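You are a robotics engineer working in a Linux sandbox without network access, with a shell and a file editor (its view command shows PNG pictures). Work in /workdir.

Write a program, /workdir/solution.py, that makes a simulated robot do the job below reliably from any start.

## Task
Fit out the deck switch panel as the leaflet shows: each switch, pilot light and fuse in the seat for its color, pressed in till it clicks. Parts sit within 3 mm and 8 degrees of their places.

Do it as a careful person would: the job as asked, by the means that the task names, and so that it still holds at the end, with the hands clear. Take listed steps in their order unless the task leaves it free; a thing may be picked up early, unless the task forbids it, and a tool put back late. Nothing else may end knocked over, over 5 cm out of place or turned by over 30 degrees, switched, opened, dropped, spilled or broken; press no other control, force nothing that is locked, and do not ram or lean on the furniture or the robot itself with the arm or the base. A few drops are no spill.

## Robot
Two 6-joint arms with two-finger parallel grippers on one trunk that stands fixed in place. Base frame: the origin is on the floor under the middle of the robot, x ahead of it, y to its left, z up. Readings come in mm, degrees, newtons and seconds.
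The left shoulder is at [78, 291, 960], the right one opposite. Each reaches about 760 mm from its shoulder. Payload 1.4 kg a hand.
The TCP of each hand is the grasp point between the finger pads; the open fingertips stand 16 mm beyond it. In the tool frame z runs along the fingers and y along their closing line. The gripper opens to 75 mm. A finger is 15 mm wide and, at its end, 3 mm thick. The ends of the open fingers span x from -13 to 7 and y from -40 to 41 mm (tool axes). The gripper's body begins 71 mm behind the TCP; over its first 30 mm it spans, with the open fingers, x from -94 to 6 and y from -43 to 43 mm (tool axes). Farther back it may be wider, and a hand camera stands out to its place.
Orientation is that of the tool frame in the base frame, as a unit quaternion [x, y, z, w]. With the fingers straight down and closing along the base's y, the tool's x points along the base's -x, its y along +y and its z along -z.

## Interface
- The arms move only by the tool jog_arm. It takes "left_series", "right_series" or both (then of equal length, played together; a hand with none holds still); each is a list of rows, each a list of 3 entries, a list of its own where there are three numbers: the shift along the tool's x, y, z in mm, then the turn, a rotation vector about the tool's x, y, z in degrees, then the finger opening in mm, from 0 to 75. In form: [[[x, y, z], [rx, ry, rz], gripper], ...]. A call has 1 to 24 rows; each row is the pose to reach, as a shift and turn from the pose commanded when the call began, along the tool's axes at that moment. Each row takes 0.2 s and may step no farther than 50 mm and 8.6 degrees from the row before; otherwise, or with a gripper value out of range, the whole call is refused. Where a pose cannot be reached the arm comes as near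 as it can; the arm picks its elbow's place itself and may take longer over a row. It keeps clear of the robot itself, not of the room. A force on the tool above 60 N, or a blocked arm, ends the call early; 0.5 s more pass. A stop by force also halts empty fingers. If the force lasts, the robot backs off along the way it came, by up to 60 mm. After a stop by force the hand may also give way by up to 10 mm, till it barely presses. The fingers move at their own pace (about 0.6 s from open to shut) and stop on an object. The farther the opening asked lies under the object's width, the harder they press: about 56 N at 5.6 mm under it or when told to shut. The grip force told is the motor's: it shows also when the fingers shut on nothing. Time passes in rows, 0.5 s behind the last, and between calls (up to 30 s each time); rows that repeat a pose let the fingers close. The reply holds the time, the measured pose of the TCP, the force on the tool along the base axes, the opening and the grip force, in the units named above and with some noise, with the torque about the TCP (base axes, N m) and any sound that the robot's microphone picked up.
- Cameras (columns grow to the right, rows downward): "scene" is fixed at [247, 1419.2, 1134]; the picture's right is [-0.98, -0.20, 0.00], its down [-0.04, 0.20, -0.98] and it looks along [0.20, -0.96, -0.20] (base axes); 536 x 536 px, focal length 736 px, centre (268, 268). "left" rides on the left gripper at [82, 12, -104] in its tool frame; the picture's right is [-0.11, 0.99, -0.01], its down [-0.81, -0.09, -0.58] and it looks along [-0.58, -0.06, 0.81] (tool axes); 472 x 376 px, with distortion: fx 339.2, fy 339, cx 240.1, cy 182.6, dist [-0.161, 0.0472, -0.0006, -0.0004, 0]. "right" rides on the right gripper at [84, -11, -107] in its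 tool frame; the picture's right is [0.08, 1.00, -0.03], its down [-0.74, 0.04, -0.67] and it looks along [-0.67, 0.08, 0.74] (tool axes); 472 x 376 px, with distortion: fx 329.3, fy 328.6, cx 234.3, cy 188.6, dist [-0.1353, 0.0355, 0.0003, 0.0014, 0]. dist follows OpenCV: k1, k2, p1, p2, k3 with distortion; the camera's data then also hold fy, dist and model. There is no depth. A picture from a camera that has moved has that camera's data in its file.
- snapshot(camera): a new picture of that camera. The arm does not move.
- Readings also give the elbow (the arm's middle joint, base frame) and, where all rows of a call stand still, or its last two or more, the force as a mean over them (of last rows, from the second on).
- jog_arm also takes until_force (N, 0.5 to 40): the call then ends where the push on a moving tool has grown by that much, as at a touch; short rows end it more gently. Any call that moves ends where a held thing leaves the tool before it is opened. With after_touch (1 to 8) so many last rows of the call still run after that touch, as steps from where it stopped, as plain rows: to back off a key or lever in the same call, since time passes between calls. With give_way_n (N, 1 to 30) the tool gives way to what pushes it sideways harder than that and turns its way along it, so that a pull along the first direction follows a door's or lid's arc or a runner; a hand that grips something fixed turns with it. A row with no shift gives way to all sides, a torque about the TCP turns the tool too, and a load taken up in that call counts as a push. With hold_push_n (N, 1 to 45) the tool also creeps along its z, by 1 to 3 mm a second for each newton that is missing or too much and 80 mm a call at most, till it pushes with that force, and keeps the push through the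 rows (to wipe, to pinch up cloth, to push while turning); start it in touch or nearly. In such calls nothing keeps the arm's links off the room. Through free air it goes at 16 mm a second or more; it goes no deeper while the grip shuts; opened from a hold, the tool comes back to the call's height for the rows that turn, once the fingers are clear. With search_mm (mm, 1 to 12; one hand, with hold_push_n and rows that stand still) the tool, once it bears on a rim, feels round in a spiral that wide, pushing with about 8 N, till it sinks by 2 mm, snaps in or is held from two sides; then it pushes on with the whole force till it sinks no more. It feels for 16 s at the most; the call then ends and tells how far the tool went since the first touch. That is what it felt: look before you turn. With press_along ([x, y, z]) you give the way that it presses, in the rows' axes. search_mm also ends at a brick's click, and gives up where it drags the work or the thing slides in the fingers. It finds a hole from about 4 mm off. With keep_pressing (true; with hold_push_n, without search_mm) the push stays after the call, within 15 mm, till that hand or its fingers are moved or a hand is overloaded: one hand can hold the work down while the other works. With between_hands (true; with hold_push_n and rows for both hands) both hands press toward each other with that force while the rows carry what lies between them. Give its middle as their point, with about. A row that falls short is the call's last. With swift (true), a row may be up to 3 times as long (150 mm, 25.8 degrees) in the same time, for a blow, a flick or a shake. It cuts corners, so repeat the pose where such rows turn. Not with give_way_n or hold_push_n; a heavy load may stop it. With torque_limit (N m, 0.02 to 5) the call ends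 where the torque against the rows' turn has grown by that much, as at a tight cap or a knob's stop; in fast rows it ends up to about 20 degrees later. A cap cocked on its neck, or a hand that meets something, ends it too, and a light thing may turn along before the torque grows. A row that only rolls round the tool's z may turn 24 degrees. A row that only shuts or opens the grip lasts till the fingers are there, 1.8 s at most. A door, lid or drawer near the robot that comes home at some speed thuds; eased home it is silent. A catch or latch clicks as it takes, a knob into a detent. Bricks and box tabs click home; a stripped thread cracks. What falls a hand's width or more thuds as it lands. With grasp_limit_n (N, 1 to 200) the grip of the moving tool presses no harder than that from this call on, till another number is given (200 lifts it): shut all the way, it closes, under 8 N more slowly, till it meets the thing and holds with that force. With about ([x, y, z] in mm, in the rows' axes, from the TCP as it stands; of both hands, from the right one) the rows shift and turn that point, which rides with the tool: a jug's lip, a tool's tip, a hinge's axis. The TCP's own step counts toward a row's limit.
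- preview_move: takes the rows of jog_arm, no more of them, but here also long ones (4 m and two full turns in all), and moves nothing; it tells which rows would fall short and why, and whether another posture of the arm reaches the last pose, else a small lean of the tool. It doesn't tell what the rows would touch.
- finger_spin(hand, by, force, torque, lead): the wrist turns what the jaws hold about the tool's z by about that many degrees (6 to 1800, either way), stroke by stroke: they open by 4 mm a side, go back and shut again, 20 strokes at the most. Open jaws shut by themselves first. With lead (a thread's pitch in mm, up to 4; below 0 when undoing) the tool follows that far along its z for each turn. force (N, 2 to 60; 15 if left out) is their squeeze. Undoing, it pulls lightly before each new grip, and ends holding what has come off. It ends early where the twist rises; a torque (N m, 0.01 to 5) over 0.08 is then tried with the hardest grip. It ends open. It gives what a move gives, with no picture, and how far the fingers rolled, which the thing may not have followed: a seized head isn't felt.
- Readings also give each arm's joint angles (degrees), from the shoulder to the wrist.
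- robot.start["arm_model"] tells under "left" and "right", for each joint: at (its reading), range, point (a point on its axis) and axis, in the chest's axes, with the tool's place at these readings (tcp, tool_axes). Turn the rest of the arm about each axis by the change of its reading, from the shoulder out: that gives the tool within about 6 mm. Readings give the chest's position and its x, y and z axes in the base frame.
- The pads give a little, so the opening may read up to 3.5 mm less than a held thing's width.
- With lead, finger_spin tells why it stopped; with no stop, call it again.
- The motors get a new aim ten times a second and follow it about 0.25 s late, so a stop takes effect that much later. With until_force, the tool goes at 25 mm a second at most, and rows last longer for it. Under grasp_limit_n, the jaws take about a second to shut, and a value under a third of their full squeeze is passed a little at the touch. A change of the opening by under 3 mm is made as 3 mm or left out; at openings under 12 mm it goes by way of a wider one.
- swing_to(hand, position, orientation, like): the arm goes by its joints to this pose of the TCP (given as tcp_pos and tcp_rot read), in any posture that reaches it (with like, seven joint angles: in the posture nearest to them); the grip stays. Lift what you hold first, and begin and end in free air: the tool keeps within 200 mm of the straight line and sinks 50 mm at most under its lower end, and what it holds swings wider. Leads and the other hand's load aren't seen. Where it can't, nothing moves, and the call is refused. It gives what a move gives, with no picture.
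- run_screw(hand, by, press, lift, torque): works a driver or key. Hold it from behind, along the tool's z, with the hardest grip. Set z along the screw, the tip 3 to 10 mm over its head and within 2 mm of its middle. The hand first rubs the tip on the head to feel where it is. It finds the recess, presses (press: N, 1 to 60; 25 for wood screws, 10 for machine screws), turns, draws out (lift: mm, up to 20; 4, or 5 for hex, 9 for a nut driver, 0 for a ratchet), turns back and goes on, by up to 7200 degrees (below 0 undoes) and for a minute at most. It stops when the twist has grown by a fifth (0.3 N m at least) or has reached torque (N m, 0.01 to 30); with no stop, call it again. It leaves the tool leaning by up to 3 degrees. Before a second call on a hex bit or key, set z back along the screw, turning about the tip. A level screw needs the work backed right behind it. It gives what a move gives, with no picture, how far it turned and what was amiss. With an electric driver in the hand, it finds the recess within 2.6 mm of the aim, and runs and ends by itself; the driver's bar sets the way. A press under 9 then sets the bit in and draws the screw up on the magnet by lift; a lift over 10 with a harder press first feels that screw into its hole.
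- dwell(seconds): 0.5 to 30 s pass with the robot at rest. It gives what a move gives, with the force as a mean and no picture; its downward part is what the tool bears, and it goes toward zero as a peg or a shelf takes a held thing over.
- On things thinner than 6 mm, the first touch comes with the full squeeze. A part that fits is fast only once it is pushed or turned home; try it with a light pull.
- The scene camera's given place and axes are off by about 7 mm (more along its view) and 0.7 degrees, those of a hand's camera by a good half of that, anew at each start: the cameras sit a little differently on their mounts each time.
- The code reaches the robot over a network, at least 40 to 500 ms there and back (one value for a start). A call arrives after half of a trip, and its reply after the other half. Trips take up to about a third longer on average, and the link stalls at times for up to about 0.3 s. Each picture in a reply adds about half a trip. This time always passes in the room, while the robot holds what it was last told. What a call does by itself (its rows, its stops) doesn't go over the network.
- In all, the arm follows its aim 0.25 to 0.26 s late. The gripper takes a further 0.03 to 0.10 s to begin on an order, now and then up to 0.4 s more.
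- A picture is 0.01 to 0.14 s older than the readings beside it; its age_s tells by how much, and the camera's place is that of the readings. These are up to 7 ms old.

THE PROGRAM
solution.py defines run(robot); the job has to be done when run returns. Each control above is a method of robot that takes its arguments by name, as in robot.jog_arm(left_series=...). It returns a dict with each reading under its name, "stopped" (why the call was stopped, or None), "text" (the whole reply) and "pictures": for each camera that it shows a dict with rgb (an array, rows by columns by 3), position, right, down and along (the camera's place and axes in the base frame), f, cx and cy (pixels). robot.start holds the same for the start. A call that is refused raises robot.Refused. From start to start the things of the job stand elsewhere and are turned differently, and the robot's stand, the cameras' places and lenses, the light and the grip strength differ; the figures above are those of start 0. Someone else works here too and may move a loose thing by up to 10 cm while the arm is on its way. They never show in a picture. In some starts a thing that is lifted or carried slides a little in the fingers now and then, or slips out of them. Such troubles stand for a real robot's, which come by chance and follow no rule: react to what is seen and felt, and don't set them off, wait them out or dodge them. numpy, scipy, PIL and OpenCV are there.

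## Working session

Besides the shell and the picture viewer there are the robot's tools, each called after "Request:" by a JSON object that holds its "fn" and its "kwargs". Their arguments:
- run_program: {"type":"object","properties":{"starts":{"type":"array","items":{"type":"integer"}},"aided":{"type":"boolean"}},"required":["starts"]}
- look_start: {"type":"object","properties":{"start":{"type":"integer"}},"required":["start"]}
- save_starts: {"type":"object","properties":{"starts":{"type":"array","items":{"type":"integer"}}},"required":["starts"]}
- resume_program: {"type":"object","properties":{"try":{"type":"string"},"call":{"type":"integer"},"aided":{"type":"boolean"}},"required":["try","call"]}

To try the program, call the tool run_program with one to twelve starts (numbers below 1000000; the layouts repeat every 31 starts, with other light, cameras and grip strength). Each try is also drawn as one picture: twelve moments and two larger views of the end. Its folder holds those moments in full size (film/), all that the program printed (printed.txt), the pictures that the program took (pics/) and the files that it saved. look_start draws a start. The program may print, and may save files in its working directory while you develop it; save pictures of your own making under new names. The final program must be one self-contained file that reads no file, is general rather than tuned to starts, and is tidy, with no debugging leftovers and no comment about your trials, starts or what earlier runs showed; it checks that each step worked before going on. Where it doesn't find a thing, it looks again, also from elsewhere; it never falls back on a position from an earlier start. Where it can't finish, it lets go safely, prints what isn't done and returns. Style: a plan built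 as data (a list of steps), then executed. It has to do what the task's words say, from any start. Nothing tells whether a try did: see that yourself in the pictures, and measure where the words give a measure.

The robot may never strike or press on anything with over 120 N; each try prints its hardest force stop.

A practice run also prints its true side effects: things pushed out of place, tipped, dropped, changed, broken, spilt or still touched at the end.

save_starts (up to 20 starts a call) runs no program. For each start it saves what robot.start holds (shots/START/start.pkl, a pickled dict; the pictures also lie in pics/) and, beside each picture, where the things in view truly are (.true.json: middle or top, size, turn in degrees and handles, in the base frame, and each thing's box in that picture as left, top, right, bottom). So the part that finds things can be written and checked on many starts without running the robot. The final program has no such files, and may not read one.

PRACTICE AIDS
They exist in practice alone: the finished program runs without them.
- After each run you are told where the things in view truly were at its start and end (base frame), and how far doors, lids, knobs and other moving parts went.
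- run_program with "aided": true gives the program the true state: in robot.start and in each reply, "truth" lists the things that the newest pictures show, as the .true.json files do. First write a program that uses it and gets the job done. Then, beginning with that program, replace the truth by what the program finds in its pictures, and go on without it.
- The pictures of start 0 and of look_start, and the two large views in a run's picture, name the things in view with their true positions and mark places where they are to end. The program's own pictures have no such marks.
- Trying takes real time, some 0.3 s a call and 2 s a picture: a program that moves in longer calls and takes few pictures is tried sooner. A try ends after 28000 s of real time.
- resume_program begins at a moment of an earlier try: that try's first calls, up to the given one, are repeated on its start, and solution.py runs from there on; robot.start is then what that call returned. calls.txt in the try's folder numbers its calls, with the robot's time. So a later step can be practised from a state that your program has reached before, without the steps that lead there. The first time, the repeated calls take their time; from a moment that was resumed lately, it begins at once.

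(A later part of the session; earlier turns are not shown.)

```bash
cd /workdir && ls -la src src_030 exp && wc -l src/* && cat build.py sub.py
```

```text
exp:
total 104
drwxr-xr-x  2 agent agent 4096 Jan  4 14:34 .
drwxr-xr-x 13 agent agent 4096 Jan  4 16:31 ..
-rw-r--r--  1 agent agent 1505 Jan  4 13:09 1.py
-rw-r--r--  1 agent agent 3812 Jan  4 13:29 2.py
-rw-r--r--  1 agent agent 5973 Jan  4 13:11 3.py
-rw-r--r--  1 agent agent 5127 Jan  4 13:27 4.py
-rw-r--r--  1 agent agent 7664 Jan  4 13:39 5.py
-rw-r--r--  1 agent agent 6865 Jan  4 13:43 6.py
-rw-r--r--  1 agent agent 7186 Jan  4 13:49 7.py
-rw-r--r--  1 agent agent 6647 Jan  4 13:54 8.py
-rw-r--r--  1 agent agent 2165 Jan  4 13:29 cal.py
-rw-r--r--  1 agent agent  709 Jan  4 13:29 common.py
-rw-r--r--  1 agent agent 2470 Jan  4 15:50 devtail.py
-rw-r--r--  1 agent agent  886 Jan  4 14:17 e30.py
-rw-r--r--  1 agent agent 1271 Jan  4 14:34 e31.py
-rw-r--r--  1 agent agent 3299 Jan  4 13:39 ins.py
-rw-r--r--  1 agent agent 1491 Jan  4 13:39 m5.py
-rw-r--r--  1 agent agent  692 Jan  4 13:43 m6.py
-rw-r--r--  1 agent agent 1013 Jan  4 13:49 m7.py
-rw-r--r--  1 agent agent  474 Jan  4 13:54 m8.py

src:
total 104
drwxr-xr-x  2 agent agent  4096 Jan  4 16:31 .
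drwxr-xr-x 13 agent agent  4096 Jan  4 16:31 ..
-rw-r--r--  1 agent agent  5277 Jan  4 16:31 a_base.py
-rw-r--r--  1 agent agent 10763 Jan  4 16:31 b_vision.py
-rw-r--r--  1 agent agent  3240 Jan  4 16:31 c_shapes.py
-rw-r--r--  1 agent agent  8279 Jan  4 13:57 d_calib.py
-rw-r--r--  1 agent agent 10784 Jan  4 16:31 e_arm.py
-rw-r--r--  1 agent agent 10223 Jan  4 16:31 f_parts.py
-rw-r--r--  1 agent agent 10950 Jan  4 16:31 h_bench.py
-rw-r--r--  1 agent agent  6885 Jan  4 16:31 i_cell.py
-rw-r--r--  1 agent agent 10218 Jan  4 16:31 k_carry.py
-rw-r--r--  1 agent agent  3168 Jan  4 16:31 z_main.py

src_030:
total 100
drwxr-xr-x  2 agent agent  4096 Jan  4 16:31 .
drwxr-xr-x 13 agent agent  4096 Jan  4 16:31 ..
-rw-r--r--  1 agent agent  5196 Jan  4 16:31 a_base.py
-rw-r--r--  1 agent agent 10763 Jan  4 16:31 b_vision.py
-rw-r--r--  1 agent agent  2680 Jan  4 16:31 c_shapes.py
-rw-r--r--  1 agent agent  8279 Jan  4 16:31 d_calib.py
-rw-r--r--  1 agent agent  9874 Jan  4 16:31 e_arm.py
-rw-r--r--  1 agent agent  8488 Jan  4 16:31 f_parts.py
-rw-r--r--  1 agent agent  6423 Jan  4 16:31 h_bench.py
-rw-r--r--  1 agent agent 17409 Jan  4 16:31 i_cell.py
-rw-r--r--  1 agent agent  3386 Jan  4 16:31 z_main.py
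  154 src/a_base.py
  229 src/b_vision.py
   65 src/c_shapes.py
  155 src/d_calib.py
  206 src/e_arm.py
  212 src/f_parts.py
  223 src/h_bench.py
  131 src/i_cell.py
  212 src/k_carry.py
   80 src/z_main.py
 1667 total
import glob,sys
exp=sys.argv[1] if len(sys.argv)>1 else None
final=exp=='final'
files=sorted(glob.glob('/workdir/src/[a-z]_*.py'))
if exp and not final: files.append(exp)
if not final: files.append('/workdir/exp/devtail.py')
text=''.join(open(f).read() for f in files)
if final: text=''.join(l for l in text.splitlines(True) if '# DEV' not in l)
open('/workdir/solution.py','w').write(text.rstrip('\n')+'\n')
compile(text,'solution.py','exec')
print(len(text.splitlines()),'lines')
def sub(path,old,new,count=1):
    path='/workdir/'+path if '/' in path else '/workdir/src/'+path
    t=open(path).read();assert old in t,(path,old);open(path,'w').write(t.replace(old,new,count))
def cut(path,start,end,new):
    path='/workdir/'+path if '/' in path else '/workdir/src/'+path
    t=open(path).read();a=t.index(start);b=len(t) if end is None else t.index(end,a);open(path,'w').write(t[:a]+new+t[b:]);return t[a:b]
```

```bash
cd /workdir && cat src/a_base.py src/b_vision.py src/c_shapes.py
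```

```text
import itertools
from collections import Counter
from dataclasses import dataclass, replace
from functools import cached_property

import cv2
import numpy as np
from scipy.optimize import linear_sum_assignment
from scipy.spatial import ConvexHull
from scipy.spatial.transform import Rotation

# ---------------------------------------------------------------------------
# Rigid motions, as 4 x 4 matrices in mm
# ---------------------------------------------------------------------------

DEG = np.pi / 180
UP = np.array([0.0, 0.0, 1.0])


def shift(x=0.0, y=0.0, z=0.0):
    pose = np.eye(4)
    pose[:3, 3] = x, y, z
    return pose


def turn(axis, angle):
    """A turn about the x (0), y (1) or z (2) axis."""
    i, j = (axis + 1) % 3, (axis + 2) % 3
    pose = np.eye(4)
    pose[i, i] = pose[j, j] = np.cos(angle)
    pose[j, i] = np.sin(angle)
    pose[i, j] = -pose[j, i]
    return pose


def motion(vector):
    """The pose for six numbers: a shift and a rotation vector."""
    pose = shift(*vector[:3])
    pose[:3, :3] = cv2.Rodrigues(np.array(vector[3:6], float))[0]
    return pose


def motion_vector(pose):
    return np.r_[pose[:3, 3], Rotation.from_matrix(pose[:3, :3]).as_rotvec()]


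def gap(start, end, point=(0.0, 0.0, 0.0)):
    """The shift of a point that rides with a pose, and the turn, from `start` to `end`, in the room's axes."""
    return np.r_[moved(end, point) - moved(start, point), motion_vector(end @ inverse(start))[3:]]


def travel(start, end):
    """The length of the way between two poses in mm, with a turn counted as an arc."""
    way = gap(start, end)
    return max(np.linalg.norm(way[:3]), 300 * np.linalg.norm(way[3:]))


def between(start, end, share):
    """The pose that lies `share` of the way along the straight line from `start` to `end`."""
    return start @ motion(share * motion_vector(inverse(start) @ end))


def sized(scale):
    return np.diag([scale, scale, scale, 1.0])


def inverse(pose):
    return np.linalg.inv(pose)


def moved(pose, points):
    return np.asarray(points, float) @ pose[:3, :3].T + pose[:3, 3]


def upright(x, y, z, yaw):
    return shift(x, y, z) @ turn(2, yaw)


def yaw_of(pose):
    """The heading of a pose, taken from its y axis."""
    return np.arctan2(-pose[0, 1], pose[1, 1])


def unit(vectors):
    return vectors / np.maximum(np.linalg.norm(vectors, axis=-1, keepdims=True), 1e-9)


# ---------------------------------------------------------------------------
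# The arms' kinematics
# ---------------------------------------------------------------------------

SIDE = {"left": 1, "right": -1}
JOINT_RANGE = DEG * np.array([[-148, 173], [-88, 118], [2, 175], [-88, 88], [2, 178], [-118, 118]])
UPPER_ARM, FOREARM, WRIST = 264.0, (-60.0, 0.0, 245.0), 74.0
HAND = (44.0, 0.0, 166.4)
LINK_WEIGHTS = ((1, 12.2, (0, 0, 132)), (2, 8.4, (-54, 0, 121)), (3, 4.5, (0, 0, 60)), (4, 9.5, (0, 0, 66)))
USUAL_POSTURE = DEG * np.array([0, 40, 90, 45, 90, 0])


def arm_foot(hand):
    return np.array([60.0, 300.0 * SIDE[hand], 960.0])


def joint_frames(hand, q):
    """The frames of the six joints and of the TCP."""
    sense = -SIDE[hand]
    links = [shift(*arm_foot(hand)) @ turn(2, sense * q[0]),
             shift(20) @ turn(1, q[1]),
             shift(z=UPPER_ARM) @ turn(1, q[2]),
             shift(*FOREARM) @ turn(1, q[3]),
             shift(z=WRIST) @ turn(0, sense * (q[4] - np.pi / 2)),
             turn(2, sense * q[5]),
             shift(*HAND)]
    return list(itertools.accumulate(links, np.matmul))


def tool_pose(hand, q):
    return joint_frames(hand, q)[-1]


def jacobian(hand, q):
    """The TCP's shift (mm) and turn in the base frame for a radian of each joint."""
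    frames = joint_frames(hand, q)
    sense = -SIDE[hand]
    axes = np.array([sign * frame[:3, axis] for frame, axis, sign
                     in zip(frames, (2, 1, 1, 1, 0, 2), (sense, 1, 1, 1, sense, sense))])
    levers = frames[-1][:3, 3] - np.array([frame[:3, 3] for frame in frames[:6]])
    return np.vstack([np.cross(axes, levers).T, axes.T])


def joint_angles(hand, pose):
    """The elbow-up joint angles for a pose, and how many mm the arm could still stretch."""
    sense = -SIDE[hand]
    wrist = moved(pose, -np.array(HAND)) - arm_foot(hand)
    heading = np.arctan2(wrist[1], wrist[0])
    axes = turn(2, -heading) @ pose
    pitch = np.arctan2(axes[0, 2], axes[2, 2]) % (2 * np.pi)
    out = np.hypot(wrist[0], wrist[1]) - 20 - WRIST * np.sin(pitch)
    high = wrist[2] - WRIST * np.cos(pitch)
    span, forearm = np.hypot(out, high), np.linalg.norm(FOREARM)
    bend = np.arccos(np.clip((span**2 - UPPER_ARM**2 - forearm**2) / (2 * UPPER_ARM * forearm), -1, 1))
    shoulder = np.arctan2(out, high) - np.arctan2(forearm * np.sin(bend), UPPER_ARM + forearm * np.cos(bend))
    elbow = bend + np.arctan2(-FOREARM[0], FOREARM[2])
    q = np.array([sense * heading, shoulder, elbow, pitch - shoulder - elbow,
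                  np.pi / 2 - sense * np.arcsin(np.clip(axes[1, 2], -1, 1)),
                  sense * np.arctan2(axes[1, 0], axes[1, 1])])
    return q, UPPER_ARM + forearm - span


def pointing(yaw, lean):
    """Fingers down, leaning by `lean` toward the heading `yaw` and closing level, across it."""
    return turn(2, yaw) @ turn(1, np.pi - lean)


# ---------------------------------------------------------------------------
# Pictures, and fitting the edges of a known shape to them
# ---------------------------------------------------------------------------

# hue, how far it may stray, and the least saturation
PAINTS = {"red": (5, 21, 0.5), "orange": (26, 15, 0.6), "yellow": (47, 17, 0.6),
          "green": (132, 50, 0.22), "blue": (235, 48, 0.16)}


def hue_gap(first, second):
    return np.abs((first - second + 180) % 360 - 180)


class View:
    """One picture with its lens. Points are given in the camera's own frame."""

    def __init__(self, picture, cast=1.0):
        self.rgb = np.float32(picture["rgb"] / cast)
        self.light = 255 * (self.rgb / 255) ** 2.2
        self.gray = self.light.mean(axis=2)
        self.soft = cv2.GaussianBlur(np.log(self.rgb.mean(axis=2) + 20), (0, 0), 1.0)
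        self.lens = np.r_[picture["f"], picture.get("fy", picture["f"]), picture["cx"], picture["cy"],
                          picture.get("dist", np.zeros(5))]
        self.pose = shift(*picture["position"])
        axes = np.array([picture["right"], picture["down"], picture["along"]]).T
        self.pose[:3, :3] = Rotation.from_matrix(axes).as_matrix()
        self.screens = []    # what stands in the way: (solid, pose, margin)
        self.masks = {}

    def project(self, points, lens=None):
        lens = self.lens if lens is None else lens
        depth = np.maximum(points[..., 2], 1e-3)
        x, y = np.clip(points[..., 0] / depth, -9, 9), np.clip(points[..., 1] / depth, -9, 9)
        r2 = np.minimum(x * x + y * y, 2.0)
        k1, k2, p1, p2, k3 = lens[4:]
        bulge = 1 + r2 * (k1 + r2 * (k2 + r2 * k3))
        u = x * bulge + 2 * p1 * x * y + p2 * (r2 + 2 * x * x)
        v = y * bulge + 2 * p2 * x * y + p1 * (r2 + 2 * y * y)
        return np.stack([u, v], -1) * lens[:2] + lens[2:4]

    def rays(self, pixels):
        bent = (np.array(pixels, float).reshape(-1, 1, 2) - self.lens[2:4]) / self.lens[:2]
        flat = cv2.undistortPoints(bent, np.eye(3), self.lens[4:])
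        return np.c_[flat.reshape(-1, 2), np.ones(len(flat))]

    def shows(self, points, solids=(), border=4):
        """Which points are in the picture, and hidden neither by its screens nor by `solids`."""
        pixels = self.project(points)
        size = np.array(self.gray.shape[::-1])
        seen = (points[..., 2] > 10) & ((pixels > border) & (pixels < size - 1 - border)).all(axis=-1)
        for solid, pose, margin in [*self.screens, *solids]:
            seen[seen] = ~solid.hides(pose, points[seen], margin)
        return seen

    def cover(self, solid, pose, corner, size):
        """The pixels that a body covers, in a window of the picture."""
        points = moved(pose, solid.corners)
        image = np.zeros(size[::-1], np.uint8)
        hull = cv2.convexHull(np.int32(16 * (self.project(points) - corner)))
        return cv2.fillConvexPoly(image, hull, 1, shift=4)

    @cached_property
    def clear(self):
        """The pixels that the screens leave free."""
        rows, columns = self.gray.shape
        grid = np.stack(np.meshgrid(np.arange(1.5, columns, 4), np.arange(1.5, rows, 4)), axis=-1)
        free = self.shows(400 * self.rays(grid), border=0).reshape(grid.shape[:2])
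        return np.float32(cv2.resize(np.float32(free), (columns, rows)) > 0.5)

    @cached_property
    def hsv(self):
        return cv2.split(cv2.cvtColor(cv2.GaussianBlur(self.rgb, (0, 0), 0.8), cv2.COLOR_RGB2HSV))

    def mask(self, colour):
        if colour not in self.masks:
            hue, saturation, value = self.hsv
            if colour == "black":
                mask = (value < 0.62 * np.percentile(value[self.clear > 0], 70)) & (saturation * value < 30)
            else:
                middle, stray, least = PAINTS[colour]
                mask = (hue_gap(hue, middle) < stray) & (saturation * np.minimum(value / 45, 1) > least)
            brush = cv2.getStructuringElement(cv2.MORPH_ELLIPSE, (5, 5) if colour == "black" else (15, 15))
            self.masks[colour] = self.clear * cv2.morphologyEx(np.uint8(mask), cv2.MORPH_CLOSE, brush)
        return self.masks[colour]


def sample(image, pixels):
    pixels = np.asarray(pixels, np.float32)
    return cv2.remap(image, pixels[..., 0], pixels[..., 1], cv2.INTER_CUBIC,
                     borderMode=cv2.BORDER_REPLICATE)


def edge_points(start, end, outward, spacing, trim=0.0):
    """Points along a straight edge: rows of place, direction and outward direction."""
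    start, end = np.asarray(start, float), np.asarray(end, float)
    length = np.linalg.norm(end - start)
    count = max(1, int(round((length - 2 * trim) / spacing)))
    along = (trim + (np.arange(count) + 0.5) / count * (length - 2 * trim)) / length
    return np.c_[start + along[:, None] * (end - start),
                 np.tile(np.r_[(end - start) / length, outward], (count, 1))]


class Solid:
    """A convex body, given by its corners."""

    def __init__(self, corners):
        self.corners = np.array(corners, float)
        self.hull = ConvexHull(self.corners)
        self.planes = np.unique(self.hull.equations.round(6), axis=0)
        self.middle = self.corners.mean(axis=0)
        self.edges = []
        for face, neighbours in enumerate(self.hull.neighbors):
            for corner, other in enumerate(neighbours):
                first, second = self.hull.equations[[face, other]]
                if other > face and first[:3] @ second[:3] < 0.999:
                    ends = self.corners[np.delete(self.hull.simplices[face], corner)]
                    self.edges.append((ends, first, second))

    def hides(self, pose, points, margin=0.0):
        """Which points lie behind this body, seen from the origin of their frame."""
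        back = inverse(pose)
        near = self.planes @ back[:, 3] - margin
        far = moved(back, points) @ self.planes[:, :3].T + self.planes[:, 3] - margin
        cut = near / np.where(np.abs(near - far) < 1e-9, 1e-9, near - far)
        enter = np.where(far < near, cut, 0.0).max(axis=1)
        leave = np.where(far >= near, cut, 1.0).min(axis=1)
        return enter < np.minimum(leave, 1.0)

    def outline(self, eye, spacing=1.5, creases=False):
        """Points on the silhouette as seen from `eye`, and on the sharp edges within it."""
        eye = np.r_[eye, 1.0]
        rows = [np.zeros((0, 9))]
        for ends, first, second in self.edges:
            facing = int(first @ eye > 0) + int(second @ eye > 0)
            if facing == 1 or (creases and facing == 2 and first[:3] @ second[:3] < 0.5):
                rows.append(edge_points(*ends, unit(ends.mean(axis=0) - self.middle), spacing))
        return np.vstack(rows)


def block(length, width, low, high):
    return Solid(list(itertools.product((-length / 2, length / 2), (-width / 2, width / 2), (low, high))))


def lathed(*rings):
    """A round body through rings of (diameter, height)."""
    angles = np.arange(28) * 2 * np.pi / 28
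    return Solid([(d / 2 * np.cos(a), d / 2 * np.sin(a), z) for d, z in rings for a in angles])


def find_edges(image, pixels, normals, reach):
    """The offset along each normal to the best edge, and its strength.

    In a one-channel image the edge must get brighter along the normal."""
    steps = np.arange(-reach - 1.5, reach + 1.6, 0.5)
    sideways = normals[:, None, ::-1] * [1, -1]
    line = pixels[:, None] + steps[:, None] * normals[:, None]
    profile = sum(sample(image, line + side * sideways) for side in (-1, 0, 1)) / 3
    slope = (profile[:, 4:] + profile[:, 3:-1] - profile[:, 1:-3] - profile[:, :-4]) / 3
    if slope.ndim == 3:
        slope = np.linalg.norm(slope / np.sqrt(profile.mean(axis=1, keepdims=True).clip(0) + 2), axis=2)
    before, here, after = slope[:, :-2], slope[:, 1:-1], slope[:, 2:]
    offsets = steps[3:-3]
    peaks = np.where((here >= before) & (here > after), np.maximum(here, 0), 0)
    best = np.argmax(peaks * (1 - 0.5 * (offsets / reach) ** 2), axis=1)
    pick = np.arange(len(best)), best
    curve = np.minimum(before[pick] - 2 * here[pick] + after[pick], -1e-6)
    return offsets[best] + 0.25 * np.clip((before[pick] - after[pick]) / curve, -1, 1), peaks[pick]


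@dataclass
class Fit:
    values: np.ndarray
    pose: np.ndarray
    seen: int = 0
    points: np.ndarray = None
    pixels: np.ndarray = None
    normals: np.ndarray = None
    doubt: np.ndarray = None

    @property
    def matched(self):
        return 0 if self.points is None else len(self.points)

    @property
    def share(self):
        return self.matched / max(self.seen, 1)


def fit_edges(view, place, spread, stages, solids=(), start=None):
    """Fit a shape's pose in the camera frame, `place(values)`, to the picture.

    `spread` tells how far each value is expected to be from zero. A stage is
    (outline, image, reach in pixels, least strength of an edge)."""
    spread = np.asarray(spread, float)
    values = np.zeros(len(spread)) if start is None else np.array(start, float)
    prior = np.diag(spread**-2.0)
    fit = Fit(values, place(values))
    for outline, image, reach, least in stages:
        pose = place(values)
        rows = outline(inverse(pose)[:3, 3])
        rows = rows[view.shows(moved(pose, rows[:, :3]), solids)]
        if len(rows) < 8:
            return Fit(values, pose)
        points = rows[:, :3]
        pixels = view.project(moved(pose, points))
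        normals = unit(view.project(moved(pose, points + 0.1 * rows[:, 3:6])) - pixels)[:, ::-1] * [1, -1]
        outward = view.project(moved(pose, points + 0.1 * rows[:, 6:9])) - pixels
        normals *= np.where((normals * outward).sum(axis=1) < 0, -1, 1)[:, None]
        offsets, strength = find_edges(image, pixels, normals, reach)
        found = pixels + offsets[:, None] * normals

        def misses(trial):
            return ((found - view.project(moved(place(trial), points))) * normals).sum(axis=1)

        miss = misses(values)
        slopes = np.stack([(miss - misses(values + step)) / step.sum()
                           for step in np.diag(spread * 1e-3)], axis=1)
        for width in (reach, reach / 2, reach / 3, reach / 4):
            weights = np.clip(strength / least - 1, 0, 1) / (1 + (miss / width) ** 2) ** 2
            information = slopes.T @ (slopes * weights[:, None])
            values = values + np.linalg.solve(information + prior, slopes.T @ (weights * miss) - prior @ values)
            miss = misses(values)
        good = (strength > least) & (np.abs(miss) < 1.0)
        fit = Fit(values, place(values), len(rows), points[good], found[good], normals[good],
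                  inverse(information + prior))
        fit.debug = rows, found, good, miss  # DEV
    return fit


# ---------------------------------------------------------------------------
# Shapes. Panel and parts are given at scale 1; their common scale is measured.
# ---------------------------------------------------------------------------

FINGER_TIP = Solid([(5, 0, 16), (5, 1.3, 16), (-6, 0, 16), (-6, 1.3, 16),
                    (5.5, 0, -8), (5.5, 7, -8), (-25, 0, -8), (-25, 7, -8)])
FINGER_ROOT = Solid([(5.5, 0, -8), (5.5, 7, -8), (-25, 0, -8), (-25, 7, -8),
                     (6, 0, -58), (6, 26, -58), (-88, 0, -58), (-88, 26, -58), (-80, 0, -44)])
PALM = Solid(list(itertools.product((-96, 8), (-64, 64), (-56, -95))))
CAMERA = block(30, 30, -28, 2)
MIRROR = np.diag([1.0, -1.0, 1.0, 1.0])

PITCH = 47.0
COLUMNS = PITCH * (2.5 - np.arange(6))
ROW = {"fuse": 39.87, "light": 0.0, "switch": -46.13}
PANEL_FRONT, PANEL_BACK, PANEL_HALF, PANEL_HEIGHT = -85.0, 73.0, 154.0, 45.0
SWITCH_HOLE, LIGHT_HOLE, CHAMFER = (33.2, 21.3), 10.8, 0.9
HOLDER = block(14.2, 36.1, 0.0, 4.9)
PANEL_BOX = Solid(list(itertools.product((PANEL_FRONT, PANEL_BACK), (-PANEL_HALF, PANEL_HALF), (-PANEL_HEIGHT, 0))))
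PANEL_FOOT = Solid(list(itertools.product((PANEL_FRONT, PANEL_BACK), (-178, 178), (-PANEL_HEIGHT, -37))))

# The block in which the fuses and the lights stand ready
TRAY_LENGTH, TRAY_WIDTH, TRAY_HEIGHT = 243.0, 208.0, 18.3
TRAY = block(TRAY_LENGTH, TRAY_WIDTH, -TRAY_HEIGHT, 0)
TRAY_HOLES = {kind: np.array(list(itertools.product((38.5 * side, 93 * side), (-75.4, 0, 75.4), [0])))
              for kind, side in (("fuse", 1), ("light", -1))}


def hand_solids(tool, opening, margin):
    """The gripper's bodies, for a tool pose in a camera's frame."""
    fingers = [tool @ shift(y=opening / 2), tool @ MIRROR @ shift(y=opening / 2)]
    return ([(FINGER_TIP, finger, margin) for finger in fingers]
            + [(FINGER_ROOT, finger, margin + 0.5) for finger in fingers] + [(PALM, tool, margin)])


def rim(rows, eye):
    """Where the dark of a chamfered hole ends: at the chamfer's foot, or at its lip if that hides it."""
    foot, lip = rows[:, :3] - CHAMFER * UP, rows[:, :3] + CHAMFER * rows[:, 6:9]
    hidden = ((eye - lip) * (UP - rows[:, 6:9])).sum(axis=1) < 0
    return np.c_[np.where(hidden[:, None], lip, foot), rows[:, 3:]]


def seat_outline(kind, eye):
    """The edge of an empty seat's dark patch."""
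    if kind == "fuse":
        return HOLDER.outline(eye, 3.0)
    if kind == "light":
        angles = np.arange(16) * np.pi / 8
        out = np.c_[np.cos(angles), np.sin(angles), 0 * angles]
        return rim(np.c_[out * LIGHT_HOLE / 2, np.cross(UP, out), out], eye)
    half = np.r_[SWITCH_HOLE, 0] / 2
    sides = [(np.array(out), np.cross(UP, out)) for out in ((1, 0, 0), (-1, 0, 0), (0, 1, 0), (0, -1, 0))]
    return rim(np.vstack([edge_points((out - along) * half, (out + along) * half, out, 3.0, 1.0)
                          for out, along in sides]), eye)


def panel_outline(eye, filled=()):
    rows = [np.zeros((0, 9))]
    for kind, column in itertools.product(ROW, range(6)):
        if (kind, column) not in filled:
            middle = np.array([ROW[kind], COLUMNS[column], 0.0])
            rows.append(seat_outline(kind, eye - middle) + np.r_[middle, np.zeros(6)])
    return np.vstack(rows)
```

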